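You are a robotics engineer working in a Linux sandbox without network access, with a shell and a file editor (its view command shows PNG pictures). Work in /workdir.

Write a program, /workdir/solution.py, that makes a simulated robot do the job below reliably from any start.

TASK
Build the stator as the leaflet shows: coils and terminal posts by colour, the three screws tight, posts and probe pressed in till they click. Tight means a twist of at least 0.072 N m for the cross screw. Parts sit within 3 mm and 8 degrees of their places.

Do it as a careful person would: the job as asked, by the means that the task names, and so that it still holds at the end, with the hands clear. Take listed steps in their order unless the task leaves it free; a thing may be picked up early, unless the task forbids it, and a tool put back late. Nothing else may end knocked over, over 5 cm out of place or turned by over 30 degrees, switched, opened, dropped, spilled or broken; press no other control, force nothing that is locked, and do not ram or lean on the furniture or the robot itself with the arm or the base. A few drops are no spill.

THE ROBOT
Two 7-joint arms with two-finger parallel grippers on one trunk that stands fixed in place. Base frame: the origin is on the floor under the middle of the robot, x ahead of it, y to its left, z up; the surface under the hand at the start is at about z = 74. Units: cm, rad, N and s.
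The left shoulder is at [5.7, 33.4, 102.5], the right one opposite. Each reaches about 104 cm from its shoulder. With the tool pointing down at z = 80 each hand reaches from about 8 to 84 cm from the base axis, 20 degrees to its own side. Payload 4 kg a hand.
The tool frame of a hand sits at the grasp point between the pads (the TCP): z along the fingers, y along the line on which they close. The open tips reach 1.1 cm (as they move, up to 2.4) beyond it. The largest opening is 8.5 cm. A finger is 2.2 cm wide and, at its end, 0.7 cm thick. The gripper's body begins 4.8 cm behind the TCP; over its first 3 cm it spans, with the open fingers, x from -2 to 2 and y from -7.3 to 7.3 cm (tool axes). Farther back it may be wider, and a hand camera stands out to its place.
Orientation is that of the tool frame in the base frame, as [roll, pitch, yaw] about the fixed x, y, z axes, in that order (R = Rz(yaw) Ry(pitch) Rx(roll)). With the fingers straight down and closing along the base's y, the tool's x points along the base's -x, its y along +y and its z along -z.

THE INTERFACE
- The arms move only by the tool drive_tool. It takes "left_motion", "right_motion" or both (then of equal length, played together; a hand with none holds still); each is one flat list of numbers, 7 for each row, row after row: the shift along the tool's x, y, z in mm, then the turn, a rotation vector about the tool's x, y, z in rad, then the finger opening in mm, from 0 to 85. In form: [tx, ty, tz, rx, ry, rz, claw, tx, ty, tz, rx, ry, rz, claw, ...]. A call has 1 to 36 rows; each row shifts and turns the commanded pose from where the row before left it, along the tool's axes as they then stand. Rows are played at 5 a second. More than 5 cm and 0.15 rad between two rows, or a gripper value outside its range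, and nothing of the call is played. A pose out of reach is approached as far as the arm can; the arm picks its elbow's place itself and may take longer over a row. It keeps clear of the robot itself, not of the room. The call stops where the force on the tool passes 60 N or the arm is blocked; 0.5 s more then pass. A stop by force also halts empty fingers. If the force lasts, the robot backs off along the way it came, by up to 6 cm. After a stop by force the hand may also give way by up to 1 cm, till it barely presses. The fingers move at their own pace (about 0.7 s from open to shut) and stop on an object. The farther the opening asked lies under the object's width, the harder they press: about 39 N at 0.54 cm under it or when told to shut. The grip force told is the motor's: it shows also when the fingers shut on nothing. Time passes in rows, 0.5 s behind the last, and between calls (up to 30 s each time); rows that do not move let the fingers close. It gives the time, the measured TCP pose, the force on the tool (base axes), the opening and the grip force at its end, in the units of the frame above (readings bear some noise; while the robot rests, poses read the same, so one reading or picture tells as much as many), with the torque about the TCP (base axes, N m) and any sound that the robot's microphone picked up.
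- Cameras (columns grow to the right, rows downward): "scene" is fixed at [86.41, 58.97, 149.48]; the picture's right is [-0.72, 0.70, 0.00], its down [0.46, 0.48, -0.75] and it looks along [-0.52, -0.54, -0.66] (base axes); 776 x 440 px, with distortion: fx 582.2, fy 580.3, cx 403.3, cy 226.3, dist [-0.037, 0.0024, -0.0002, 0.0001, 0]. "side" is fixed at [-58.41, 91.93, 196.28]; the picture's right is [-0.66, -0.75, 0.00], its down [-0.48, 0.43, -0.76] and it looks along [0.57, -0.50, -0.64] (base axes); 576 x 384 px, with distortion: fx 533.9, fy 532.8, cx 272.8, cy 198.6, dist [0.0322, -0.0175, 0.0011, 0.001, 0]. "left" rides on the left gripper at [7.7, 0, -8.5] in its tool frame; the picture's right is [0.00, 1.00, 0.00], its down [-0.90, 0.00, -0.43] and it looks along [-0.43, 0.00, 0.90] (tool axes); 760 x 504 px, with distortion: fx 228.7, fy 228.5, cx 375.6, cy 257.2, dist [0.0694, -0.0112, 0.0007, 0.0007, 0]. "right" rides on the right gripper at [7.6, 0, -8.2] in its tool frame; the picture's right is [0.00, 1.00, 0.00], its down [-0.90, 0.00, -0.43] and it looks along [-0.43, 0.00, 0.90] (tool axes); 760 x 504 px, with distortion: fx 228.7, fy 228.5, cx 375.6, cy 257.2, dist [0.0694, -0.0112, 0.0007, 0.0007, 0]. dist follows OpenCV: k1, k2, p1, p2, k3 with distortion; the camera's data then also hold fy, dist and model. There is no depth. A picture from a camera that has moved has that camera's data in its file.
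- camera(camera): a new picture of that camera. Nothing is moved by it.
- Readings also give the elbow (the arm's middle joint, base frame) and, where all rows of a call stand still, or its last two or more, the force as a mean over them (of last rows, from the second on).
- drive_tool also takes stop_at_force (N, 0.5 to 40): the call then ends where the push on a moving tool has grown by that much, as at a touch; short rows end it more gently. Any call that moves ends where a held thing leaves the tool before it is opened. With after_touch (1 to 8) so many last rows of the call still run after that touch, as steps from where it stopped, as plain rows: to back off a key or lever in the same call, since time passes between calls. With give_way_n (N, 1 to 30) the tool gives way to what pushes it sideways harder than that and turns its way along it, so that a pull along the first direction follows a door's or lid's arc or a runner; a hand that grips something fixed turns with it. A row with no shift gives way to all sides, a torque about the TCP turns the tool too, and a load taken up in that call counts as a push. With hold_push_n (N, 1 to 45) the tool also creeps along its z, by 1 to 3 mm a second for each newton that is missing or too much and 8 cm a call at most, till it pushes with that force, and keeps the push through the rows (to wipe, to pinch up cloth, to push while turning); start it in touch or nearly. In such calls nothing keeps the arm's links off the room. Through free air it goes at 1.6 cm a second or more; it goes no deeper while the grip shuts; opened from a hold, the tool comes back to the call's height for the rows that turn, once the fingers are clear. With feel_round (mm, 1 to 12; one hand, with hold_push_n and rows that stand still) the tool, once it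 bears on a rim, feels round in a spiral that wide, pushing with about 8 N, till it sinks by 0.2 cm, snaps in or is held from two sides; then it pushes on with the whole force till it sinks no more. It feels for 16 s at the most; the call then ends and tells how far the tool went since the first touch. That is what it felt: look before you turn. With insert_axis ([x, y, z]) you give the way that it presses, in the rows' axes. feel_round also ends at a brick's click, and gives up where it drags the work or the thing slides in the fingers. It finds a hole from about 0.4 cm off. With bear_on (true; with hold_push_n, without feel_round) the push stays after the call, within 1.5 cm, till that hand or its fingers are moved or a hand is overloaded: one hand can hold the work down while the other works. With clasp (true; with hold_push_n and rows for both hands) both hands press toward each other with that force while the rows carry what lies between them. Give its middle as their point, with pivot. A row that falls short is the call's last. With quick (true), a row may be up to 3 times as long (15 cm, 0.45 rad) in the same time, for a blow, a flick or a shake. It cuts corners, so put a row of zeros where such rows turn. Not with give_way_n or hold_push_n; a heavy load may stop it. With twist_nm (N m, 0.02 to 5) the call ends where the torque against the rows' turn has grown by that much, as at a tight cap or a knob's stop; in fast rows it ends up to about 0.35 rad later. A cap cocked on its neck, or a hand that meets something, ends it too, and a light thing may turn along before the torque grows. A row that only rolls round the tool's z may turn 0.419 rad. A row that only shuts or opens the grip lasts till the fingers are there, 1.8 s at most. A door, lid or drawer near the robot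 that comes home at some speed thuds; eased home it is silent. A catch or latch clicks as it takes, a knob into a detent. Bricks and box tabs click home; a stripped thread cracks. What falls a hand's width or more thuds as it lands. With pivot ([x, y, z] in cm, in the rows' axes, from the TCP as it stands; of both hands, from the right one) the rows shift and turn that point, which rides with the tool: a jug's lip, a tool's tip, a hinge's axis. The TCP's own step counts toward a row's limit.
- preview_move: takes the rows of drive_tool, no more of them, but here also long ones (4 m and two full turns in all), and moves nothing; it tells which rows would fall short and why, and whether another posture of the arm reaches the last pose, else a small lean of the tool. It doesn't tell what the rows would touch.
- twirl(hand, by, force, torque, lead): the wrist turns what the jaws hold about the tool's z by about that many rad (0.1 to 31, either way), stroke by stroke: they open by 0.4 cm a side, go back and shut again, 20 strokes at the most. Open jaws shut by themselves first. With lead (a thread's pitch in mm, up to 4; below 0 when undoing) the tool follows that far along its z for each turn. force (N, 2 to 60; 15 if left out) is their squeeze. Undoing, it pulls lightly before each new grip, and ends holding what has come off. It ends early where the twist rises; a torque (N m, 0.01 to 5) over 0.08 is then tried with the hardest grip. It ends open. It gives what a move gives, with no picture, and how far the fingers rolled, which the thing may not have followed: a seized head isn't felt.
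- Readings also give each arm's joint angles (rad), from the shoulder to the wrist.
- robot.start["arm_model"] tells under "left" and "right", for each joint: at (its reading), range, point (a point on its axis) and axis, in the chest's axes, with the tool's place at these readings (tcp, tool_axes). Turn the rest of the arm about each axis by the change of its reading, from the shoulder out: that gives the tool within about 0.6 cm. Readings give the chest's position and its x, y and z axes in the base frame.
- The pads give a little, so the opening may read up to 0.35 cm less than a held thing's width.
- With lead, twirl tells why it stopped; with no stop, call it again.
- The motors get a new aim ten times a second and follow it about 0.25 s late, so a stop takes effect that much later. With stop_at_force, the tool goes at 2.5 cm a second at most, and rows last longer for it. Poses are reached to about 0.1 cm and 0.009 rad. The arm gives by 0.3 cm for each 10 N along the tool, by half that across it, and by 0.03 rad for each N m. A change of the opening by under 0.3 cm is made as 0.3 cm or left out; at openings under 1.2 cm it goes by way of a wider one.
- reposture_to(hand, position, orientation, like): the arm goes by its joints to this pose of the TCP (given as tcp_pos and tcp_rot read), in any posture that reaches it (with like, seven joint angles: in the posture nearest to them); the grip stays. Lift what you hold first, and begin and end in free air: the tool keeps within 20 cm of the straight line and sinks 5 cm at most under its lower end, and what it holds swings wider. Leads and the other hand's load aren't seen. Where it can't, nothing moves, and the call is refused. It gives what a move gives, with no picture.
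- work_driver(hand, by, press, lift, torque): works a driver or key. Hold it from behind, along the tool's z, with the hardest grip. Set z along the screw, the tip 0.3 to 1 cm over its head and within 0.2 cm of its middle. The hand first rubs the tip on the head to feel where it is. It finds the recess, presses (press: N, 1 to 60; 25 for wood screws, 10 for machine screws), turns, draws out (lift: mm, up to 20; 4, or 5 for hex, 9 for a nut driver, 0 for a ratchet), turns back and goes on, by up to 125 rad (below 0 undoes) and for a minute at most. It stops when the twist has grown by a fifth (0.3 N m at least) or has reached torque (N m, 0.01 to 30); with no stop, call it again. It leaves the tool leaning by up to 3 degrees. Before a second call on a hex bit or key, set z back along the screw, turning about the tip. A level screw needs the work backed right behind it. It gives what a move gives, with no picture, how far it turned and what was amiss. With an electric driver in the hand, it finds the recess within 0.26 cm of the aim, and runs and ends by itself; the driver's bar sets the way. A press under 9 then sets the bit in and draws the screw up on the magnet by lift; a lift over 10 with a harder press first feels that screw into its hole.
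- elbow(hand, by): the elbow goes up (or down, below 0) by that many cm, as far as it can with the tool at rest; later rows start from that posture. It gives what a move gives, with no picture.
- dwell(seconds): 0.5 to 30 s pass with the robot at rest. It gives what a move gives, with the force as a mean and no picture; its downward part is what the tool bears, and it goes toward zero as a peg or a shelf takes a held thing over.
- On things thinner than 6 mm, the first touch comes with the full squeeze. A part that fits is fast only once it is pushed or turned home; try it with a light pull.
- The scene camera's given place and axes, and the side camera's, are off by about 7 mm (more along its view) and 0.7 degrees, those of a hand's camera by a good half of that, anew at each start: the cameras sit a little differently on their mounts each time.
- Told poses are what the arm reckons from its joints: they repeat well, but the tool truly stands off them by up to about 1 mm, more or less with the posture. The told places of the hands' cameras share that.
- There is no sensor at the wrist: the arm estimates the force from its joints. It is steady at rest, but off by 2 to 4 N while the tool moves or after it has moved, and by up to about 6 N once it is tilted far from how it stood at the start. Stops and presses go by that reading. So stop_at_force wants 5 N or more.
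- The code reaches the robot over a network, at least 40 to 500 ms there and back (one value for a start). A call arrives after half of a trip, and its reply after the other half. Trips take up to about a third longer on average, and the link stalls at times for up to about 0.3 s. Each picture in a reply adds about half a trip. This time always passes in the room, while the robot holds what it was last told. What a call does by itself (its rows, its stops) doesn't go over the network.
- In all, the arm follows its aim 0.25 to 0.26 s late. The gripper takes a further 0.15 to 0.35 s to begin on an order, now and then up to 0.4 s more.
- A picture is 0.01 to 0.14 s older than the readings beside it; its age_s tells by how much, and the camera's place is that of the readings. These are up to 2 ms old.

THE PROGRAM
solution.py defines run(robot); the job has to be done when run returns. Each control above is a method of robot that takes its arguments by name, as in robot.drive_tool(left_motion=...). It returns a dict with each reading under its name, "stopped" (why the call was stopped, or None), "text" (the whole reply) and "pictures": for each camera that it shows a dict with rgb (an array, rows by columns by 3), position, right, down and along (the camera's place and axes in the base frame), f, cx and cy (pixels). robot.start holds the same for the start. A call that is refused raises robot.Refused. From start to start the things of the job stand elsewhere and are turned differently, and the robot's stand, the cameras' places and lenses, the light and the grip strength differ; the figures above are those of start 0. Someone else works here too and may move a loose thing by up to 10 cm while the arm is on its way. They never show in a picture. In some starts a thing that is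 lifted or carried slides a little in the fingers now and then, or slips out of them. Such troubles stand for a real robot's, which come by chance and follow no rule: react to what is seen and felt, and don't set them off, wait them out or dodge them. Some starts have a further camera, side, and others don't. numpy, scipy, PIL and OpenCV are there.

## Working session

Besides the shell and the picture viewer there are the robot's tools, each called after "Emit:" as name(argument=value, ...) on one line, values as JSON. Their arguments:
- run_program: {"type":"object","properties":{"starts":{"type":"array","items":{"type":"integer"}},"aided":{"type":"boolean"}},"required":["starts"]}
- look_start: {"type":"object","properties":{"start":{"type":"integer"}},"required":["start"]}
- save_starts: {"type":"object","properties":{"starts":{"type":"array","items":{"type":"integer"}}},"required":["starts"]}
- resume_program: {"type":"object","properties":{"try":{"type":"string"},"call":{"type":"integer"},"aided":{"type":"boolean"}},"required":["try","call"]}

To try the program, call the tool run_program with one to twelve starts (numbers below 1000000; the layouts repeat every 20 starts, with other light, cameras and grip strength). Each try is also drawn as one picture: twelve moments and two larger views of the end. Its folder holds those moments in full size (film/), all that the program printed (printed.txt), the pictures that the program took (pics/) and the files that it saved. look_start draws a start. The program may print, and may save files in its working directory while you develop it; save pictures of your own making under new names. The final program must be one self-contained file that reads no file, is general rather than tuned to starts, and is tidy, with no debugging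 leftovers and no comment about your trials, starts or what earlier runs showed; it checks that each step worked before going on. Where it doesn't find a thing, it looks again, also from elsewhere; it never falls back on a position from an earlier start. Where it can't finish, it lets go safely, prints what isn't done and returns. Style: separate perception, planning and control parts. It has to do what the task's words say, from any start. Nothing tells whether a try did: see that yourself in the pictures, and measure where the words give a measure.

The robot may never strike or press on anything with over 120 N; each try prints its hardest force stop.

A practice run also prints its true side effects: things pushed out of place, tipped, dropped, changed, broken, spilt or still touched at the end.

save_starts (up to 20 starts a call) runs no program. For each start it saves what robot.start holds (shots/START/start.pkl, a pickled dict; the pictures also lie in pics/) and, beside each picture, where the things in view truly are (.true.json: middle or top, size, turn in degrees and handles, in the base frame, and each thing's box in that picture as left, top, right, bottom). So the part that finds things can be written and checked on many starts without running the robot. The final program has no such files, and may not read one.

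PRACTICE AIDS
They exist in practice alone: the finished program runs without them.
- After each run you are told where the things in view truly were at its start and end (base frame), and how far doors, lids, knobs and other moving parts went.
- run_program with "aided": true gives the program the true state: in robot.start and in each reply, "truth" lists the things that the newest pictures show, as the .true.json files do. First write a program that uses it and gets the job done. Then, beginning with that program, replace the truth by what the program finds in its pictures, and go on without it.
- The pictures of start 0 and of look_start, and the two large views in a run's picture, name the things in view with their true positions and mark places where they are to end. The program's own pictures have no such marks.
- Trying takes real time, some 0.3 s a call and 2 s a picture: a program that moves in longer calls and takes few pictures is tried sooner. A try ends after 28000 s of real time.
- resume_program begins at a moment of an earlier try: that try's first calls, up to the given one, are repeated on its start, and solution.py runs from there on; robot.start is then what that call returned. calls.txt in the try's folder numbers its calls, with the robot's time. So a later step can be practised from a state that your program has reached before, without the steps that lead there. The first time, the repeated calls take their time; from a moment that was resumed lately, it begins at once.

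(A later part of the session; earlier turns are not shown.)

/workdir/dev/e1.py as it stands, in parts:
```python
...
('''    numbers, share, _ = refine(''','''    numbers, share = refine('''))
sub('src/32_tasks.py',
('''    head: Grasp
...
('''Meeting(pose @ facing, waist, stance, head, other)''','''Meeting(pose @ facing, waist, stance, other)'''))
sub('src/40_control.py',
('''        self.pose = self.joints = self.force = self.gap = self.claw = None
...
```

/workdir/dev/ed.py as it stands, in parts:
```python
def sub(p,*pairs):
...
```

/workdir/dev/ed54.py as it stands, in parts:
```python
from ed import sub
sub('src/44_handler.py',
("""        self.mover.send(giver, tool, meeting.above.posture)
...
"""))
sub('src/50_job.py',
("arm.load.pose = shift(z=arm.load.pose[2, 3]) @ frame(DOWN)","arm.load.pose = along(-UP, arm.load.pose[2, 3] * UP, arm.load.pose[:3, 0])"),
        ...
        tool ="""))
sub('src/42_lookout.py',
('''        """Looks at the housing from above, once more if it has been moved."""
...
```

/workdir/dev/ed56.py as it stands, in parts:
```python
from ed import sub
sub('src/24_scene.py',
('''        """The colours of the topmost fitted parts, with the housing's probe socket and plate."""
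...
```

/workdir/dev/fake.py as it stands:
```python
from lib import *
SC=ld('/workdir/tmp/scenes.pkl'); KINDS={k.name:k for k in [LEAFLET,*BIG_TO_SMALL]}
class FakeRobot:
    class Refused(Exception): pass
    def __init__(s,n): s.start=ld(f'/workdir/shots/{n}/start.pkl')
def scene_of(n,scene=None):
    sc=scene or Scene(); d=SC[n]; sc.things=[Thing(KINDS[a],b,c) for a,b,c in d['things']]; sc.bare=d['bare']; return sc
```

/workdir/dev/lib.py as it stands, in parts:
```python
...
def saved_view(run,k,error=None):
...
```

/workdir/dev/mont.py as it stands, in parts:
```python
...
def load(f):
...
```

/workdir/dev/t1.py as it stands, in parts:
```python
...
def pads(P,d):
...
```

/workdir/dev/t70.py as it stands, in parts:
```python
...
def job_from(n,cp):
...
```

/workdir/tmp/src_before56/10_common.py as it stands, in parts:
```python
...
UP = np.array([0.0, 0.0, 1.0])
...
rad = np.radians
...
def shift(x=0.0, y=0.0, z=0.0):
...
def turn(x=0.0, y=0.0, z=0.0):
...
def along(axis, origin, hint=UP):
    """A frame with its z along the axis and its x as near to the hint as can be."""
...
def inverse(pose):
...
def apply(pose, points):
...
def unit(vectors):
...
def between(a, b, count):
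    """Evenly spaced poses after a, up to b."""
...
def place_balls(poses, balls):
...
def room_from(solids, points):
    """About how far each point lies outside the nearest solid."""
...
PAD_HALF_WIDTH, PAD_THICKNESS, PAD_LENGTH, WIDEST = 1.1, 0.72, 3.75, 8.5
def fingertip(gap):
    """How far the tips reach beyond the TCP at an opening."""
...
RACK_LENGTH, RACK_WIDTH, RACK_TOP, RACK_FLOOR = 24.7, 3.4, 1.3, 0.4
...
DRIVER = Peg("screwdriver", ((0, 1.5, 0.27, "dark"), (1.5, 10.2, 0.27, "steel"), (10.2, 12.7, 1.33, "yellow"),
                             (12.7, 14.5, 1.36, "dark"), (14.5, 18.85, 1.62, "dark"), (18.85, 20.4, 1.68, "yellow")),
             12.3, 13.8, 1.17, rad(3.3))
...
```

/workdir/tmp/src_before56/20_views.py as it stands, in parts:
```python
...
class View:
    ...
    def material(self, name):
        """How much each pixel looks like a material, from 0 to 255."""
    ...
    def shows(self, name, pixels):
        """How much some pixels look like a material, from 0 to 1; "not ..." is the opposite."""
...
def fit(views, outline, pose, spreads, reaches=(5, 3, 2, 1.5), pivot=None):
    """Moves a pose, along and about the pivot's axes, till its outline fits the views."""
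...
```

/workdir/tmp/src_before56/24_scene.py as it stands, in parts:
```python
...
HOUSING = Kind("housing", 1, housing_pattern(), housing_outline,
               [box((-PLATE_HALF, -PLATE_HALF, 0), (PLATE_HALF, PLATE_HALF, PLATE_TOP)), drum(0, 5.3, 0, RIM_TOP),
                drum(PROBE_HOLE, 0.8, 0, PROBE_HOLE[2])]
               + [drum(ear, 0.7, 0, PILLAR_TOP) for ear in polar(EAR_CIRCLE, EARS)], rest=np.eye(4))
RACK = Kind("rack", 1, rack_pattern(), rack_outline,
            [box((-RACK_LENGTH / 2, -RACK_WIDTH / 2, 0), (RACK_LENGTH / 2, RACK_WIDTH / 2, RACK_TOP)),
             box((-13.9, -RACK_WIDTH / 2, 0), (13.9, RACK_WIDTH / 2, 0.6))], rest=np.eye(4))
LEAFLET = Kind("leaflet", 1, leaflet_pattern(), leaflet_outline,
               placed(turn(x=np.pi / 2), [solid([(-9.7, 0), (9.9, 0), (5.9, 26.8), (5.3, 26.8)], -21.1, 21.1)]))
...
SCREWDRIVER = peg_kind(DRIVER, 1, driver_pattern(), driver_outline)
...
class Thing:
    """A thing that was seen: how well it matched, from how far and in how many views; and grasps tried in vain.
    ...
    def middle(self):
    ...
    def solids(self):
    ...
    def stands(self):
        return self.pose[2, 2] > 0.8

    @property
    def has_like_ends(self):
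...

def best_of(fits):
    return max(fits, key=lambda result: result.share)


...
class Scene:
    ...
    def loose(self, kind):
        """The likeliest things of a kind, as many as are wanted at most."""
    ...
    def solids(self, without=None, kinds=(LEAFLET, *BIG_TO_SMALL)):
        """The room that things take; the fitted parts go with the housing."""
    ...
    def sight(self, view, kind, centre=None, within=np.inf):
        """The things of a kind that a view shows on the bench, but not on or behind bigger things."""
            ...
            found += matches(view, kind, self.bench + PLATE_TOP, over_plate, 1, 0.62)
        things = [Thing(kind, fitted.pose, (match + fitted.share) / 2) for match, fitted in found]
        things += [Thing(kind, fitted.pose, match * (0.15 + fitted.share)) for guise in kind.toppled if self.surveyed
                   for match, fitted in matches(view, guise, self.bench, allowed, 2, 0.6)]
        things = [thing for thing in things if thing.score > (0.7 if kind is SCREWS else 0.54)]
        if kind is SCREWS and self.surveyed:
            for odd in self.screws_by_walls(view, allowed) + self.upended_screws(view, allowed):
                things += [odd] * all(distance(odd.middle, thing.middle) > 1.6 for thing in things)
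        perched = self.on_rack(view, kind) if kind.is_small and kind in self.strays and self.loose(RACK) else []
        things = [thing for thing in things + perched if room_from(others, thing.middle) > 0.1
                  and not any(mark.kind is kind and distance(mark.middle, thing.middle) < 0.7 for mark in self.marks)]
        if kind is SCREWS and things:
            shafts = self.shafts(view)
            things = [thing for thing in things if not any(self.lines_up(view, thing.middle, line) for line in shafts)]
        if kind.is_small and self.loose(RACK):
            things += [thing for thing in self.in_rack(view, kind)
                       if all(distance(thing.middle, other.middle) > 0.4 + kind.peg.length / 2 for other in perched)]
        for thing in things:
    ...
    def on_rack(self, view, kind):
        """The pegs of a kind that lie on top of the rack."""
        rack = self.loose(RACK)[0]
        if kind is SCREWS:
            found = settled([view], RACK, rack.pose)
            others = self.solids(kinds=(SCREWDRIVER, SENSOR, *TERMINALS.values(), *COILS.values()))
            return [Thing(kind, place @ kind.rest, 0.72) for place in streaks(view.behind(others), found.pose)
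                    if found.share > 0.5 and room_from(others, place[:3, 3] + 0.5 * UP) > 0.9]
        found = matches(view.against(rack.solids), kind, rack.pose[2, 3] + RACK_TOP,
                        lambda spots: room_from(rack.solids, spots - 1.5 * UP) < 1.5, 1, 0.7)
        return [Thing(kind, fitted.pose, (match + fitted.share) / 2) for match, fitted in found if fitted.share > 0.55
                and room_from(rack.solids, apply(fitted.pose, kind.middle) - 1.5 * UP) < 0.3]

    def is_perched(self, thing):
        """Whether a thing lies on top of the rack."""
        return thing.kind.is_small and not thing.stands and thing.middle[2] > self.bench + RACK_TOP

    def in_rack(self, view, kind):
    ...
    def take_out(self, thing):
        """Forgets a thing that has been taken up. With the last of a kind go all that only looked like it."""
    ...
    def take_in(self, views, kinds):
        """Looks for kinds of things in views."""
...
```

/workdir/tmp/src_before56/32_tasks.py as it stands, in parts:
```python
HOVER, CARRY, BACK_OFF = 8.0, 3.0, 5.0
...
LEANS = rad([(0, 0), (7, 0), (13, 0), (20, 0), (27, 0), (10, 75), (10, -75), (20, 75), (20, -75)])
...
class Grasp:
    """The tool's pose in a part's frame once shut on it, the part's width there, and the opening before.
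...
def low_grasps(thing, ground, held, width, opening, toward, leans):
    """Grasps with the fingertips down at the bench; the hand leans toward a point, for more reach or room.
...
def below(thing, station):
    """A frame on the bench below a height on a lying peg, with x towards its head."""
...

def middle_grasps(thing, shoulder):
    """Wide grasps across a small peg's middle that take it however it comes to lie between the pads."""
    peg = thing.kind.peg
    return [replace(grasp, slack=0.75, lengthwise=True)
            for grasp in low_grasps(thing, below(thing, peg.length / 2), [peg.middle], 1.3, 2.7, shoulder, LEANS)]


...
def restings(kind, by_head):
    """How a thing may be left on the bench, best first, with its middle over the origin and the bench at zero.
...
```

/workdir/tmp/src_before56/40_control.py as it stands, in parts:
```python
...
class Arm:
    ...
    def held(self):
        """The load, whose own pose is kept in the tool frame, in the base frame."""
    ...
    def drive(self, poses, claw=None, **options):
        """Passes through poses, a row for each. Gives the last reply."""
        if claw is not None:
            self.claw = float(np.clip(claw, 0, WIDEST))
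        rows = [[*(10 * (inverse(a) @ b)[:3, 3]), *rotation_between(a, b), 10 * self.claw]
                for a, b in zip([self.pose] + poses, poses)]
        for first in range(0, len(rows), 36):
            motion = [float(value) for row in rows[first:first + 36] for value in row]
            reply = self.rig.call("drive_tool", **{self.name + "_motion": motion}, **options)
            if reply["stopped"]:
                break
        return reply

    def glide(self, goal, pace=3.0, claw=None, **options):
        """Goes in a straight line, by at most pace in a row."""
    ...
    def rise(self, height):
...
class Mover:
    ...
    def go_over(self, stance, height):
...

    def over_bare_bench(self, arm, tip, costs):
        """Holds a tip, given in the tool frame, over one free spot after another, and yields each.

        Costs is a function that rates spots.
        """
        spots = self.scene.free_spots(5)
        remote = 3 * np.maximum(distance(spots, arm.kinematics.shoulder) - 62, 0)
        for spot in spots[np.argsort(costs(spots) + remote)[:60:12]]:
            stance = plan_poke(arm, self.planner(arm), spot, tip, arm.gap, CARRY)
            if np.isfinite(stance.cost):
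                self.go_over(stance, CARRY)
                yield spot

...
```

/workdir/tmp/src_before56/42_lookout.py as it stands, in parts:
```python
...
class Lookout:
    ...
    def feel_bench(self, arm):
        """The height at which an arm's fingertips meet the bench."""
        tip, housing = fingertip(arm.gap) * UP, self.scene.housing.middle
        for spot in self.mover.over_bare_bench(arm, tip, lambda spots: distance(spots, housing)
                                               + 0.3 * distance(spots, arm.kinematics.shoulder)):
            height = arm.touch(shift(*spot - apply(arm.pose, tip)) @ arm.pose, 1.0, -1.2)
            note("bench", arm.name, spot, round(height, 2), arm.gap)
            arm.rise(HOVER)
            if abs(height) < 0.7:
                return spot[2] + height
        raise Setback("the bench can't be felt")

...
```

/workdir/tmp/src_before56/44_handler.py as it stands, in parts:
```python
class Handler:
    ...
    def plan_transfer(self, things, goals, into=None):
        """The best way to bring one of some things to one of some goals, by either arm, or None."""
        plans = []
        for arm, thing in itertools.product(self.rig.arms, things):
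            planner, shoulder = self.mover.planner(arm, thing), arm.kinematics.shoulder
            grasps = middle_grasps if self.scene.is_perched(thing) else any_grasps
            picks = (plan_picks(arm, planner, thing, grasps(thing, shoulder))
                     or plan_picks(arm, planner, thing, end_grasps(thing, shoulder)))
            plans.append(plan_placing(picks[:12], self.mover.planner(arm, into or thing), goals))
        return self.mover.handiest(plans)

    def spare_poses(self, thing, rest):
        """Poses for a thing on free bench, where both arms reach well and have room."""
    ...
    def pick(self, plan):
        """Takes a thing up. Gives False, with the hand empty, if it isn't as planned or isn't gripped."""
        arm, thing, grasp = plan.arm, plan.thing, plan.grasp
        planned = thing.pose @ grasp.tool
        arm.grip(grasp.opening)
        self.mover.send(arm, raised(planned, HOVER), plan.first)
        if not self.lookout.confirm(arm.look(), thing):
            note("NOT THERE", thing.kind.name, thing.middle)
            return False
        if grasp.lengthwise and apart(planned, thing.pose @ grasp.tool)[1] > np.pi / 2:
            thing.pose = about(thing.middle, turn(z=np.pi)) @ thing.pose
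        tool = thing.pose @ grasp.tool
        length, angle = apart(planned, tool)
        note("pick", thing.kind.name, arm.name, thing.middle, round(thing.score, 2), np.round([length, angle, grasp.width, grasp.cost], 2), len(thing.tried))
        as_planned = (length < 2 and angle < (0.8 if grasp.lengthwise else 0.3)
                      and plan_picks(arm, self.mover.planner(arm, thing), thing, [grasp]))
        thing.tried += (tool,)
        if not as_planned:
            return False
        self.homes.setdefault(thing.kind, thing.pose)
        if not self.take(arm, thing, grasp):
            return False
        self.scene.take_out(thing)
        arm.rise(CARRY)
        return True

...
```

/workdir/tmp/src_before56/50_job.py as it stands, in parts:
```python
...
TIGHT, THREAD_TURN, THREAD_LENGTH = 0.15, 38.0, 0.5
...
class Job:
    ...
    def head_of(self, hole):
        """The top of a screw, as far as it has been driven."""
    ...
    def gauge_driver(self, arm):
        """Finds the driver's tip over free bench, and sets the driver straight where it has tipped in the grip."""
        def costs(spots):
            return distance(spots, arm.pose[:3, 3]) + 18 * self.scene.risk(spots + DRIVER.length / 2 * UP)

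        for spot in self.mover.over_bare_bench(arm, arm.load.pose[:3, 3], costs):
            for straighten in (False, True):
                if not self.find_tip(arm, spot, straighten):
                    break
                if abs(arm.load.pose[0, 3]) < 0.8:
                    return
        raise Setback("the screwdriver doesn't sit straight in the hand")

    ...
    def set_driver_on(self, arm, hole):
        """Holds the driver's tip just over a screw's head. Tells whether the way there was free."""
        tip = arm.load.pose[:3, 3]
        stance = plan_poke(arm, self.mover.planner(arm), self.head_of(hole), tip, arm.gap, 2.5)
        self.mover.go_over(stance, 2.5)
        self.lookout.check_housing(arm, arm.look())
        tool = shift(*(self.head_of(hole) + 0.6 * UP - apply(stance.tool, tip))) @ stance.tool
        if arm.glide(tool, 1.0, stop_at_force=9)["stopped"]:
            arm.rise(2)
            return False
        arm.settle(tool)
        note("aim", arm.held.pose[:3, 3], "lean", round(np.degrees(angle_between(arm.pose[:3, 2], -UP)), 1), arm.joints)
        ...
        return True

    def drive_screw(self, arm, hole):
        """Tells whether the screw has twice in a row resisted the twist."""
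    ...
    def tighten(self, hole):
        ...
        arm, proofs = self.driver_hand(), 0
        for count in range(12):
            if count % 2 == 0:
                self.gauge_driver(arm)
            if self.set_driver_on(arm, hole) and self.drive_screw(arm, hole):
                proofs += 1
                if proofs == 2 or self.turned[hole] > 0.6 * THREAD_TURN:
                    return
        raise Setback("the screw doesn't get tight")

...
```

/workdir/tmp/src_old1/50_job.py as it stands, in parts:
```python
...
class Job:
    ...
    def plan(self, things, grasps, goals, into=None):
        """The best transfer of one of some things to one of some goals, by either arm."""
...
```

```bash
cd /workdir; cat src/20_views.py | sed -n '1,180p;264,370p'; cat runs/*/log.txt | grep -o "passed its limit at [0-9]* N" | sort | uniq -c
```

```text
# ======================================================================================
# Perception: pictures, coarse search by colour, fine fit to edges
# ======================================================================================

CONTRASTS = {"red": (1, -0.7, -0.3), "yellow": (0.6, 0.4, -1), "brass": (0.6, 0.4, -1),
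             "blue": (-0.7, -0.3, 1), "green": (-0.7, 1, -0.3), "copper": (1, -0.2, -0.6),
             "pale": (0.35, 0.35, 0.35), "dark": (-0.35, -0.35, -0.35), "grey": (0.6, -1.3, 0.6),
             "steel": (0, 0, 0)}


def ramp(values, zero, one):
    return np.clip((values - zero) / (one - zero), 0, 1)


def hand_solids(gap):
    """The parts of a hand that hide things from a camera, in the tool frame."""
    tip, half = fingertip(gap), gap / 2
    finger = [((-1.1, half + 0.03, tip - PAD_LENGTH), (1.1, half + 0.67, tip - 0.35)),
              ((-0.7, half + 0.03, tip - 1), (0.7, half + 0.67, tip - 0.03)),
              ((-1.5, half + 0.1, tip - 6), (1.5, half + 2.3, tip - 3.3)),
              ((-2.0, half + 0.1, -9), (2.0, 7.4, tip - 4.9))]
    mirrored = [((a[0], -b[1], a[2]), (b[0], -a[1], b[2])) for a, b in finger]
    return [box(*corners) for corners in finger + mirrored + [((-3.8, -4.3, -16), (2.6, 4.3, -4.7))]]


class Mount:
    """Where a hand's camera sits on the tool as told, by how much that is off, and its white balance."""

    def __init__(self):
        self.readings, self.error, self.gains = [], np.zeros(6), np.ones(3, np.float32)

    def tool_for(self, camera, tool):
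        """The tool's pose by way of the camera's, which is told more finely."""
        self.readings.append(inverse(tool) @ camera)
        mean = np.mean(self.readings, 0)
        return camera @ inverse(frame(Rotation.from_matrix(mean[:3, :3]).as_matrix(), mean[:3, 3]))


class View:
    """A picture from a hand's camera, with the means to relate it to the room."""

    def __init__(self, picture, tool, gap, mount):
        axes = np.c_[picture["right"], picture["down"], picture["along"]]
        self.told = frame(Rotation.from_matrix(axes).as_matrix(), picture["position"])
        self.tool, self.gap, self.mount = mount.tool_for(self.told, tool), gap, mount
        self.screens = placed(self.tool, hand_solids(gap))
        self.rgb = np.asarray(picture["rgb"])
        self.size = np.array(self.rgb.shape[1::-1])
        self.focal = np.array([picture["f"], picture.get("fy", picture["f"])])
        self.centre = np.array([picture["cx"], picture["cy"]])
        self.distortion = np.array(picture.get("dist", np.zeros(5)), float)
        self.maps, self.mask = {}, None

    @property
    def image(self):
        if "image" not in self.maps:
            self.maps["image"] = brightened(self.rgb * self.mount.gains)
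        return self.maps["image"]

    @property
    def camera(self):
        return self.told @ step(self.mount.error)

    @property
    def eye(self):
        return self.camera[:3, 3]

    def pixels(self, local):
        """Where points given in the camera's frame show; far off if they don't."""
        depth = np.maximum(local[..., 2], 1e-3)
        x, y = local[..., 0] / depth, local[..., 1] / depth
        k1, k2, p1, p2, k3 = self.distortion
        squared = np.minimum(x * x + y * y, 4.0)
        scale = 1 + squared * (k1 + squared * (k2 + squared * k3))
        bent = np.stack([x * scale + 2 * p1 * x * y + p2 * (squared + 2 * x * x),
                         y * scale + 2 * p2 * x * y + p1 * (squared + 2 * y * y)], -1)
        return bent * self.focal + self.centre

    def project(self, points):
        return self.pixels(apply(inverse(self.camera), points))

    def rays(self, pixels):
        pixels = np.asarray(pixels, float)
        local = np.ones(pixels.shape[:-1] + (3,))
        local[..., :2] = (pixels - self.centre) / self.focal
        for _ in range(6):
            local[..., :2] += 0.85 * (pixels - self.pixels(local)) / self.focal
        return local @ self.camera[:3, :3].T

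    def on_plane(self, pixels, height):
        rays = self.rays(pixels)
        return self.eye + rays * ((height - self.eye[2]) / np.minimum(rays[..., 2], -1e-3))[..., None]

    def behind(self, solids):
        """The same view, with more things in the way."""
        view = copy.copy(self)
        view.screens, view.mask = self.screens + list(solids), None
        return view

    def sees(self, points, slack=0.0):
        """Which points lie in the picture with nothing in front of them."""
        pixels = self.project(points)
        return ((pixels > 3) & (pixels < self.size - 4)).all(-1) & ~crosses(self.screens, self.eye, points, slack)

    @property
    def clear(self):
        """Which pixels look past all that is in the way."""
        if self.mask is None:
            self.mask = 1 - self.covered(self.screens, 4, 0.08)
        return self.mask

    def covered(self, solids, stride, slack):
        """Which pixels show some solids."""
        pixels = np.stack(np.meshgrid(*(np.arange((stride - 1) / 2, n, stride) for n in self.size)), -1)
        hit = crosses(solids, self.eye, self.eye + 90 * self.rays(pixels), slack)
        return cv2.resize(hit.astype(np.uint8), tuple(self.size), interpolation=cv2.INTER_NEAREST)

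    def against(self, solids):
        """The same view, with some solids passing for bench."""
        view, covered = self.behind(solids), self.covered(solids, 2, 0.1) > 0
        bench, steel = self.material("bench"), self.material("steel")
        view.mask = self.clear
        view.maps = {**self.maps, "bench": np.where(covered, 255, bench),
                     "steel": np.where(covered, np.minimum(steel, 110), steel)}
        return view

    def material(self, name):
        """How much each pixel looks like a material, from 0 to 255."""
        if name not in self.maps:
            self.maps.update({key: (255 * values).astype(np.uint8)
                              for key, values in material_maps(self.image).items()})
        return self.maps[name]

    def shows(self, name, pixels):
        """How much some pixels look like a material, from 0 to 1; "not ..." is the opposite."""
        if name.startswith("not "):
            return 1 - self.shows(name[4:], pixels)
        return self.sample(self.material(name), pixels) / 255

    def sample(self, image, pixels, method=cv2.INTER_LINEAR):
        flat = np.clip(pixels, -10, 5000).astype(np.float32).reshape(-1, 2)
        padded = np.resize(flat, (-(-len(flat) // 256), 256, 2))
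        values = cv2.remap(image, padded, None, method, borderMode=cv2.BORDER_REPLICATE)
        return values.reshape((-1,) + image.shape[2:])[:len(flat)].reshape(pixels.shape[:-1] + image.shape[2:])


def greenness(image):
    return 1 - (image[..., 0] + image[..., 2]) / (2 * image[..., 1] + 1)


def brightened(rgb):
    """The picture, smoothed, and made brighter if the bench looks dim."""
    image = cv2.GaussianBlur(rgb.astype(np.float32), (0, 0), 0.5)
    pixels = image[::6, ::6].reshape(-1, 3)
    bench = pixels[(np.abs(greenness(pixels) - 0.2) < 0.1) & (pixels.argmax(1) == 1), 1]
    return image * float(np.clip(175 / np.median(bench), 1, 1.5)) if len(bench) > 500 else image


def material_maps(image):
    hue, saturation, value = cv2.split(cv2.cvtColor(image, cv2.COLOR_RGB2HSV))
    green = greenness(image)

    def hued(middle, half):
        return ramp(np.abs((hue - middle + 180) % 360 - 180), half + 8, half) * ramp(value, 35, 65)

    vivid = ramp(saturation, 0.25, 0.42)
    bench = (ramp(np.abs(hue - 135), 60, 45) * ramp(green, 0.06, 0.12) * ramp(green, 0.42, 0.34)
             * ramp(value, 50, 80))
    grey = ramp(saturation, 0.3, 0.18) * ramp(green, 0.12, 0.06)
    glaring = hued(62, 16) * ramp(saturation, 0.15, 0.25) * ramp(value, 215, 240)
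    return {"red": hued(358, 10) * vivid, "yellow": np.maximum(hued(52, 9) * vivid, glaring),
            "blue": hued(214, 14) * vivid,
            "green": hued(130, 16) * ramp(green, 0.32, 0.42), "copper": hued(22, 11) * vivid,
            "brass": np.maximum(hued(48, 18) * ramp(saturation, 0.1, 0.25), 0.4 * grey), "bench": bench, "grey": grey,
            "pale": ramp(value, 160, 205) * grey, "dark": ramp(value, 150, 115) * (1 - bench),
            "steel": ramp(saturation, 0.3, 0.2) * ramp(green, 0.15, 0.08)}


@dataclass
class Edges:
    """Points on edges. Seen along its tangent, each has its material on the left."""
    points: np.ndarray
    tangents: np.ndarray
    contrasts: np.ndarray

    def __getitem__(self, chosen):
        return Edges(self.points[chosen], self.tangents[chosen], self.contrasts[chosen])

    def moved(self, pose):
        return Edges(apply(pose, self.points), self.tangents @ pose[:3, :3].T, self.contrasts)


def joined(edges):
    return Edges(*(np.concatenate([getattr(part, name) for part in edges])
                   for name in ("points", "tangents", "contrasts")))


def arc(material, centre, radius, count, first=0.0, last=2 * np.pi):
    angles = first + (np.arange(count) + 0.5) / count * (last - first)
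    return Edges(centre + polar(radius, angles), polar(np.sign(last - first), angles + np.pi / 2),
                 np.tile(CONTRASTS[material], (count, 1)))


def line(material, first, last, count):
    first, last = np.asarray(first, float), np.asarray(last, float)
    return Edges(first + (np.arange(count)[:, None] + 0.5) / count * (last - first),
                 np.tile(unit(last - first), (count, 1)), np.tile(CONTRASTS[material], (count, 1)))


def find_edges(view, pixels, normals, contrasts, reach):
    """How far along each normal the likeliest edge lies, in pixels, and how sure that is."""
    offsets = np.arange(-reach - 1, reach + 1.01, 0.5)
    profiles = view.sample(view.image, pixels[:, None] + offsets[:, None] * normals[:, None], cv2.INTER_CUBIC)
    drops = profiles[:, :-2] - profiles[:, 2:]
    response = np.where(contrasts.any(1)[:, None], (drops * contrasts[:, None]).sum(2),
                        0.6 * np.linalg.norm(drops, axis=2))
    middle, offsets = response[:, 1:-1], offsets[2:-2]
    peaks = np.maximum(middle, 0) * (middle >= response[:, :-2]) * (middle >= response[:, 2:])
    best = np.argmax(peaks * np.exp(-0.5 * (offsets / reach) ** 2), 1)
    rows = np.arange(len(best))
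    before, at, after = (response[rows, best + k] for k in range(3))
    fraction = np.clip(0.5 * (before - after) / np.minimum(before - 2 * at + after, -1e-6), -1, 1)
    return offsets[best] + 0.5 * fraction, ramp(peaks[rows, best], 3, 16)


def refine(sightings, spreads, reaches, first=0.0):
    """Finds the numbers that lay outlines onto the edges in pictures.

    A sighting is (view, outline, placing, hidden): placing maps the numbers to the outline's pose in the
    camera's frame, and hidden says whether hands can hide it. Spreads tell how far from zero the numbers
    may be, and first where to begin. Gives the numbers and the share of edge points that then fit.
    """
    spreads = np.asarray(spreads, float)
    free = np.flatnonzero(spreads)
    numbers, share = np.zeros(len(spreads)) + first, 0.0
    for reach in reaches:
        slopes, offsets, weights = [], [], []
        for view, outline, placing, hidden in sightings:
            pose = placing(numbers)
            edges = outline(inverse(pose)[:3, 3])
            if hidden:
                edges = edges[view.sees(apply(view.camera @ pose, edges.points), 0.04)]
            if not len(edges.points):
                continue
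            pixels = view.pixels(apply(pose, edges.points))
            tangents = unit(view.pixels(apply(pose, edges.points + 0.01 * edges.tangents)) - pixels)
            normals = tangents[:, ::-1] * [-1, 1]
            nudged = [view.pixels(apply(placing(numbers + 1e-4 * np.eye(len(numbers))[k]), edges.points))
                      for k in free]
            slopes.append(((np.array(nudged) - pixels) * normals).sum(2).T / 1e-4)
            offset, weight = find_edges(view, pixels, normals, edges.contrasts, reach)
            offsets.append(offset)
            weights.append(weight)
        if sum(map(len, offsets)) < 6:
            return numbers, 0.0
        slopes, offsets, weights = map(np.concatenate, (slopes, offsets, weights))
        prior, change = np.diag((0.7 / spreads[free]) ** 2), np.zeros(len(free))
        for scale in np.geomspace(reach, 0.15 + 0.15 * reach, 8):
            robust = weights / (1 + ((offsets - slopes @ change) / scale) ** 2)
            system = slopes.T @ (slopes * robust[:, None]) + prior
            change = np.linalg.solve(system, slopes.T @ (robust * offsets) - prior @ numbers[free])
        numbers[free] += change
        share = np.mean(weights * (np.abs(offsets - slopes @ change) < 0.9))
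    return numbers, share


@dataclass
class Fit:
    """A pose, and the share of an outline's points that lie on edges in it."""
    pose: np.ndarray
    share: float


def fit(views, outline, pose, spreads, reaches=(5, 3, 2, 1.5), pivot=None):
    """Moves a pose, along and about the pivot's axes, till its outline fits the views."""
    pivot = shift(*pose[:3, 3]) if pivot is None else pivot
    rest = inverse(pivot) @ pose
    sightings = [(view, outline, lambda six, lead=inverse(view.camera) @ pivot: lead @ step(six) @ rest, True)
                 for view in views]
    six, share = refine(sightings, spreads, reaches)
    return Fit(pivot @ step(six) @ rest, share)
      8 passed its limit at 60 N
```

```bash
cd /workdir/dev; cat > t86.py <<'EOF'
from t70 import *
COLLAR,CAP=11.45,19.6
def slanted(view,bench,dbg=False):
    mask=cv2.morphologyEx((view.material("yellow")*view.clear>127).astype(np.uint8),cv2.MORPH_OPEN,np.ones((7,7)))
    patches=cv2.connectedComponentsWithStats(mask)[3][1:]
    poses=[]
    for collar,cap in itertools.permutations(patches,2):
        if view.shows("dark",np.linspace(collar,cap,9)[3:6]).mean()>0.7:
            rays=unit(view.rays([collar,cap]))
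            for slant in rad(np.arange(-70,71,7)):
                axis=np.cos(slant)*unit(rays[1]-rays[0])+np.sin(slant)*unit(rays[0]+rays[1])
                depth=np.linalg.lstsq((rays*[[-1],[1]]).T,(CAP-COLLAR)*axis,rcond=None)[0][0]
                poses.append(along(axis,view.eye+depth*rays[0]-COLLAR*axis))
    poses=[p for p in poses if -1.5<apply(p,[0*UP,CAP*UP])[:,2].min()-bench<10]
    fits=[fit([view],driver_outline,p,[1,1,1,.1,.1,0],(6,4,3,2,1.5),pivot=p@shift(z=14)) for p in poses]
    return sorted(fits,key=lambda f:-f.share),len(patches)
if __name__=='__main__':
  run='/workdir/runs/056_start81'
  for k in [56,57,58,59,60,61]+list(range(63,100)):
    v=saved_view(run,k); t=time.time(); fits,n=slanted(v,74.0)
    s=''
    for f in fits[:2]:
        tip,head=apply(f.pose,[0*UP,20.4*UP]); s+=f' | {f.share:.2f} tip {tip.round(1)} head {head.round(1)}'
    print(k,n,len(fits),f'{time.time()-t:.1f}s',f'{np.linalg.norm(v.eye-[48,8,78]):.0f}',s)
EOF
OMP_NUM_THREADS=1 timeout 550 python t86.py 2>&1
```

```text
56 3 62 2.3s 31  | 0.70 tip [26.9 23.6 74.3] head [46.8 19.2 75.3] | 0.69 tip [26.9 23.6 74.3] head [46.8 19.2 75.4]
57 2 16 0.9s 28  | 0.58 tip [27.  24.1 73.9] head [46.8 19.4 75.6] | 0.57 tip [27.4 24.  74. ] head [47.1 19.2 76.1]
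58 2 31 1.2s 18  | 0.66 tip [27.  23.7 74. ] head [46.9 19.3 75.6] | 0.66 tip [27.  23.7 74.1] head [46.9 19.3 75.6]
59 3 23 0.9s 31  | 0.76 tip [58.4 -7.3 74.6] head [38.1 -6.4 75.7] | 0.76 tip [58.4 -7.3 74.5] head [38.1 -6.4 75.7]
60 3 0 0.2s 27 
61 2 21 0.8s 22  | 0.72 tip [58.2 -7.3 73.5] head [37.9 -6.4 75.7] | 0.72 tip [58.2 -7.3 73.6] head [37.9 -6.4 75.7]
63 2 0 0.2s 25 
64 2 0 0.2s 29 
65 5 68 2.2s 18  | 0.60 tip [38.5 10.3 73.8] head [55.2  7.2 85. ] | 0.60 tip [38.5 10.3 73.8] head [55.2  7.2 85. ]
66 4 63 2.2s 25  | 0.65 tip [36.9 10.2 73.9] head [54.8  6.8 83.1] | 0.65 tip [37.1 10.  73.6] head [54.8  7.  83.3]
67 3 28 1.0s 18  | 0.24 tip [57.2 17.9 77.7] head [41.6  8.9 87.3] | 0.22 tip [55.1 15.5 77.4] head [40.4 10.  90.3]
68 2 23 0.9s 17  | 0.20 tip [63.5 21.2 73.5] head [48.4  8.  77.2] | 0.20 tip [62.8 20.5 73.5] head [47.5  8.  78.7]
69 4 57 1.9s 24  | 0.74 tip [37.9 10.4 73.9] head [55.3  7.7 84.1] | 0.74 tip [37.9 10.4 73.8] head [55.3  7.7 84.2]
70 2 26 0.9s 18  | 0.24 tip [65.8  8.6 86.8] head [46.3  9.2 80.9] | 0.21 tip [65.3 11.7 87.5] head [46.1  9.  81. ]
71 1 0 0.2s 23 
72 2 1 0.3s 18  | 0.08 tip [39.2  2.3 84.8] head [54.   8.7 72.3]
73 0 0 0.2s 34 
74 0 0 0.2s 29 
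75 5 91 3.0s 32  | 0.43 tip [64.1  7.8 76.2] head [66.  10.3 96.4] | 0.38 tip [59.  16.5 80.9] head [68.5  9.4 97.5]
76 9 81 2.6s 32  | 0.48 tip [64.1  7.4 76.3] head [66.3  4.4 96.4] | 0.33 tip [66.   6.7 96.1] head [57.2 10.  78. ]
77 1 0 0.2s 33 
78 3 30 1.1s 31  | 0.36 tip [64.  16.7 77.2] head [43.9 14.2 74.5] | 0.33 tip [36.7 10.9 74. ] head [55.   9.  82.8]
79 2 21 0.8s 18  | 0.31 tip [66.6 20.8 69.2] head [51.9  7.8 74.7] | 0.30 tip [66.9 21.  68.9] head [52.4  7.8 74.3]
80 1 0 0.2s 39 
81 0 0 0.2s 39 
82 0 0 0.2s 40 
83 2 0 0.2s 34 
84 3 0 0.2s 43 
85 3 0 0.2s 46 
86 1 0 0.2s 39 
87 0 0 0.2s 40 
88 3 0 0.2s 51 
89 4 0 0.2s 57 
90 1 0 0.2s 50 
91 6 0 0.2s 59 
92 0 0 0.2s 52 
93 7 200 6.2s 25  | 0.60 tip [38.5 10.2 73.2] head [55.2  7.3 84.4] | 0.60 tip [39.4 10.  72.1] head [54.8  7.5 85.2]
94 7 0 0.2s 57 
95 0 0 0.2s 52 
96 1 0 0.2s 59 
97 1 0 0.2s 54 
98 4 63 1.9s 25  | 0.66 tip [38.1  9.9 73.7] head [55.2  7.5 84.5] | 0.66 tip [38.1  9.8 73.7] head [55.2  7.5 84.6]
99 3 0 0.2s 17 
```

```bash
cd /workdir/dev; cat > ed57.py <<'EOF'
from ed import sub
sub('src/24_scene.py',
('''        return self.pose[2, 2] > 0.8

''','''        return self.pose[2, 2] > 0.8 and self.kind is not SCREWDRIVER

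'''),
('''def best_of(fits):
''','''def slanted_drivers(view):
    """Poses for the driver at all slants, with its collar and cap on two yellow patches that have dark between."""
    yellow = cv2.morphologyEx((view.material("yellow") * view.clear > 127).astype(np.uint8), cv2.MORPH_OPEN,
                              np.ones((7, 7)))
    collar, cap = (np.mean(section[:2]) for section in DRIVER.sections if section[3] == "yellow")
    for patches in itertools.permutations(cv2.connectedComponentsWithStats(yellow)[3][1:], 2):
        if view.shows("dark", np.linspace(*patches, 9)[3:6]).mean() > 0.7:
            first, last = unit(view.rays(patches))
            for slant in rad(np.arange(-70, 71, 7)):
                axis = np.cos(slant) * unit(last - first) + np.sin(slant) * unit(last + first)
                depth = np.linalg.lstsq(np.c_[-first, last], (cap - collar) * axis, rcond=None)[0][0]
                yield along(axis, view.eye + depth * first - collar * axis)


def best_of(fits):
'''),
('''        perched = self.on_rack(view, kind) if kind.is_small and kind in self.strays and self.loose(RACK) else []
''','''        perched = []
        if kind.peg and kind in self.strays:
            perched = self.propped_driver(view) if kind is SCREWDRIVER else self.on_rack(view, kind)
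'''),
('''        """The pegs of a kind that lie on top of the rack."""
''','''        """The pegs of a kind that lie on top of the rack."""
        if not self.loose(RACK):
            return []
'''),
('''    def is_perched(self, thing):
        """Whether a thing lies on top of the rack."""
        return thing.kind.is_small and not thing.stands and thing.middle[2] > self.bench + RACK_TOP
''','''    def propped_driver(self, view):
        """The driver, if it leans on something or lies on top of it."""
        props = self.solids(kinds=(HOUSING, RACK, LEAFLET))

        def is_borne(pose, slack):
            balls = place_balls(pose, SCREWDRIVER.balls)[0]
            return (balls[:, 2].min() > self.bench - slack
                    and (room_from(props, balls[:, :3]) - balls[:, 3]).min() < slack)

        fits = [fit([view], driver_outline, pose, [1, 1, 1, 0.1, 0.1, 0], (6, 4, 3, 2, 1.5), pose @ shift(z=14))
                for pose in [*slanted_drivers(view), *(known.pose for known in self.loose(SCREWDRIVER))]
                if is_borne(pose, 2.5)]
        things = [Thing(SCREWDRIVER, found.pose, 0.35 + 0.65 * found.share) for found in fits
                  if found.share > 0.53 and found is best_of(fits) and is_borne(found.pose, 1.2)]
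        return [thing for thing in things if self.is_perched(thing)]

    def is_perched(self, thing):
        """Whether a peg lies on top of the rack, or the driver has an end up in the air."""
        if thing.kind is SCREWDRIVER:
            return apply(thing.pose, [0 * UP, DRIVER.length * UP])[:, 2].max() > self.bench + 3.3
        return thing.kind.is_small and not thing.stands and thing.middle[2] > self.bench + RACK_TOP
'''))
sub('src/32_tasks.py',
('''def middle_grasps(thing, shoulder):
    """Wide grasps across a small peg's middle that take it however it comes to lie between the pads."""
    peg = thing.kind.peg
    return [replace(grasp, slack=0.75, lengthwise=True)
            for grasp in low_grasps(thing, below(thing, peg.length / 2), [peg.middle], 1.3, 2.7, shoulder, LEANS)]
''','''def perch_grasps(thing, shoulder):
    """Wide grasps across a peg that doesn't lie on the bench, whose pose is known less well."""
    peg = thing.kind.peg
    if thing.kind.is_small:
        return [replace(grasp, slack=0.75, lengthwise=True)
                for grasp in low_grasps(thing, below(thing, peg.length / 2), [peg.middle], 1.3, 2.7, shoulder, LEANS)]
    square, grasps = inverse(thing.pose) @ along(thing.pose[:3, 2], thing.pose[:3, 3]), []
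    for station, pitch, flip in itertools.product((peg.waist, 15.0, 17.5, 8.0), rad([0, -15, 15, -30, 30]), (0, np.pi)):
        width = peg.width(station - PAD_HALF_WIDTH, station + PAD_HALF_WIDTH)
        tool = square @ shift(z=station) @ turn(y=pitch - np.pi / 2) @ turn(z=flip) @ shift(z=1.3 - fingertip(width))
        grasps.append(Grasp(tool, width, width + 2.4, abs(pitch) + 0.3 * abs(station - peg.waist), slack=0.4))
    return grasps
'''))
sub('src/44_handler.py',
("middle_grasps if","perch_grasps if"),
('''        self.scene.take_out(thing)
        arm.rise(CARRY)
''','''        self.scene.take_out(thing)
        arm.rise(HOVER if thing.kind is SCREWDRIVER and self.scene.is_perched(thing) else CARRY)
'''))
sub('src/40_control.py',
('''    def over_bare_bench(self, arm, tip, costs):
        """Holds a tip, given in the tool frame, over one free spot after another, and yields each.
''','''    def over_bare_bench(self, arm, tip, height, costs):
        """Holds a tip, given in the tool frame, at a height over one free spot after another, and yields each.
'''),
("spot, tip, arm.gap, CARRY)","spot, tip, arm.gap, height)"),
("                self.go_over(stance, CARRY)\n                yield","                self.go_over(stance, height)\n                yield"))
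sub('src/42_lookout.py',
("over_bare_bench(arm, tip, lambda","over_bare_bench(arm, tip, CARRY, lambda"))
sub('src/50_job.py',
("over_bare_bench(arm, arm.load.pose[:3, 3], costs)","over_bare_bench(arm, arm.load.pose[:3, 3], 2 * CARRY, costs)"),
('''        """Holds the driver's tip just over a screw's head. Tells whether the way there was free."""''',
'''        """Holds the driver's tip just over a screw's head. Gives False if it has slid out so far that it touches."""'''),
('''["stopped"]:
            arm.rise(2)
            return False
''','''["stopped"]:
            arm.load.pose = shift(z=arm.held.pose[2, 3] - self.head_of(hole)[2]) @ arm.load.pose
            arm.rise(3)
            return False
'''),
('''        for count in range(12):
            if count % 2 == 0:
                self.gauge_driver(arm)
            if self.set_driver_on(arm, hole) and self.drive_screw(arm, hole):
                proofs += 1
                if proofs == 2 or self.turned[hole] > 0.6 * THREAD_TURN:
                    return
''','''        for _ in range(6):
            self.gauge_driver(arm)
            for _ in range(2):
                if not self.set_driver_on(arm, hole):
                    break
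                if self.drive_screw(arm, hole):
                    proofs += 1
                    if proofs == 2 or self.turned[hole] > 0.6 * THREAD_TURN:
                        return
'''))
EOF
python ed57.py; cat > t87.py <<'EOF'
from t70 import *
run='/workdir/runs/056_start81'
job=job_from(81,run+'/cp_399.pkl'); sc=job.scene; sc.strays.add(SCREWDRIVER)
for k in [56,57,58,59,61]+list(range(63,130)):
    v=saved_view(run,k); t=time.time(); ts=sc.sight(v,SCREWDRIVER)
    if ts: print(k,f'{time.time()-t:.1f}s',*[f'| {"P" if sc.is_perched(x) else "-"} {x.score:.2f} {x.pose[:3,3].round(1)} {apply(x.pose,20.4*UP).round(1)}' for x in ts])
v=saved_view(run,69); sc.take_in([v],[SCREWDRIVER]); d=sc.loose(SCREWDRIVER)[0]
t=time.time(); plan=job.handler.plan_transfer([d],job.handler.spare_poses(d,restings(d.kind,False)[0])); print(time.time()-t)
tool=d.pose@plan.grasp.tool; print(plan.arm.name,plan.cost,plan.grasp.width,tool)
EOF
OMP_NUM_THREADS=1 timeout 550 python t87.py 2>&1 | cut -c1-200
```

```text
56 2.4s | - 0.74 [27.  23.7 74.6] [46.9 19.3 75.8] | - 0.54 [57.9 17.9 74.6] [37.8 21.  75.8]
57 1.8s | - 0.60 [58.4 17.2 74.5] [38.4 21.1 75.7] | - 0.66 [27.1 23.9 74.6] [46.9 19.3 75.7] | - 0.59 [59.5 17.7 75.7] [39.3 20.2 76.9]
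58 1.7s | - 0.75 [27.  23.7 74.5] [46.9 19.3 75.7]
59 1.4s | - 0.88 [58.4 -7.3 74.6] [38.1 -6.4 75.7]
61 1.1s | - 0.85 [58.4 -7.3 74.5] [38.1 -6.4 75.7]
63 1.2s | - 0.60 [37.2 10.5 74.6] [56.6  4.4 75.8] | - 0.61 [36.5 11.  75.8] [55.9  4.9 77. ]
65 4.2s | P 0.76 [38.6 10.5 72.9] [54.7  7.2 85. ]
66 4.0s | - 0.57 [34.2 11.4 74.6] [53.1  3.7 75.8] | - 0.58 [35.1 13.2 75.8] [52.8  3.  77. ] | P 0.78 [36.9 10.2 73.8] [54.8  6.8 83. ]
67 1.7s | - 0.54 [39.3 10.4 74.6] [59.   5.1 75.8]
69 3.7s | - 0.63 [35.  10.2 74.5] [55.4 10.6 75.7] | - 0.64 [35.1  9.6 75.8] [55.5 10.2 77. ] | P 0.83 [37.9 10.4 73.9] [55.3  7.7 84.1]
71 1.2s | - 0.63 [36.6 10.  74.6] [57.  10.6 75.8] | - 0.62 [36.4  9.7 75.8] [56.7  9.7 77. ]
78 2.8s | - 0.56 [34.2  7.8 74.6] [52.8 16.1 75.8]
98 4.0s | - 0.57 [63.7 -0.4 74.5] [44.8  7.2 75.7] | - 0.60 [35.1 12.3 74.6] [52.7  2.1 75.8] | - 0.60 [35.1 12.5 75.7] [53.6  3.9 76.9] | P 0.78 [38.2  9.8 73.7] [55.2  7.5 84.6]
99 1.1s | - 0.55 [37.6 10.3 75.7] [57.7  7.  76.9]
101 3.2s | - 0.63 [34.4 11.2 74.6] [53.9  5.5 75.8] | - 0.59 [34.9 11.6 75.8] [54.3  5.7 77. ]
102 5.4s | - 0.55 [38.7  9.5 75.8] [59.   7.5 77. ] | P 0.85 [64.8  1.1 79.5] [49.2 11.9 87. ]
105 2.0s | - 0.55 [33.9 10.9 75.8] [54.2 11.3 77. ]
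106 3.1s | P 0.72 [38.2  9.9 74. ] [55.3  7.6 84.9]
108 1.6s | P 0.79 [38.7 10.9 73.2] [55.2  7.3 84.7]
113 0.7s | - 0.67 [50.4 15.9 74.6] [42.9 -3.  75.8]
114 1.2s | - 0.57 [37.6  9.7 74.6] [56.8 16.5 75.7] | - 0.60 [37.8  8.8 75.8] [57.2 15.2 76.9]
115 5.6s | - 0.57 [36.3 16.1 74.6] [50.6  1.6 75.8] | - 0.60 [36.7 16.8 75.8] [51.2  2.5 77. ] | P 0.77 [37.6 13.7 73.8] [54.2  6.2 83. ]
116 2.1s | - 0.55 [39.6 13.2 74.6] [57.7  3.9 75.8]
1.15889310836792
Traceback (most recent call last):
  File "/workdir/dev/t87.py", line 9, in <module>
    tool=d.pose@plan.grasp.tool; print(plan.arm.name,plan.cost,plan.grasp.width,tool)
                ^^^^^^^^^^
AttributeError: 'NoneType' object has no attribute 'grasp'
```

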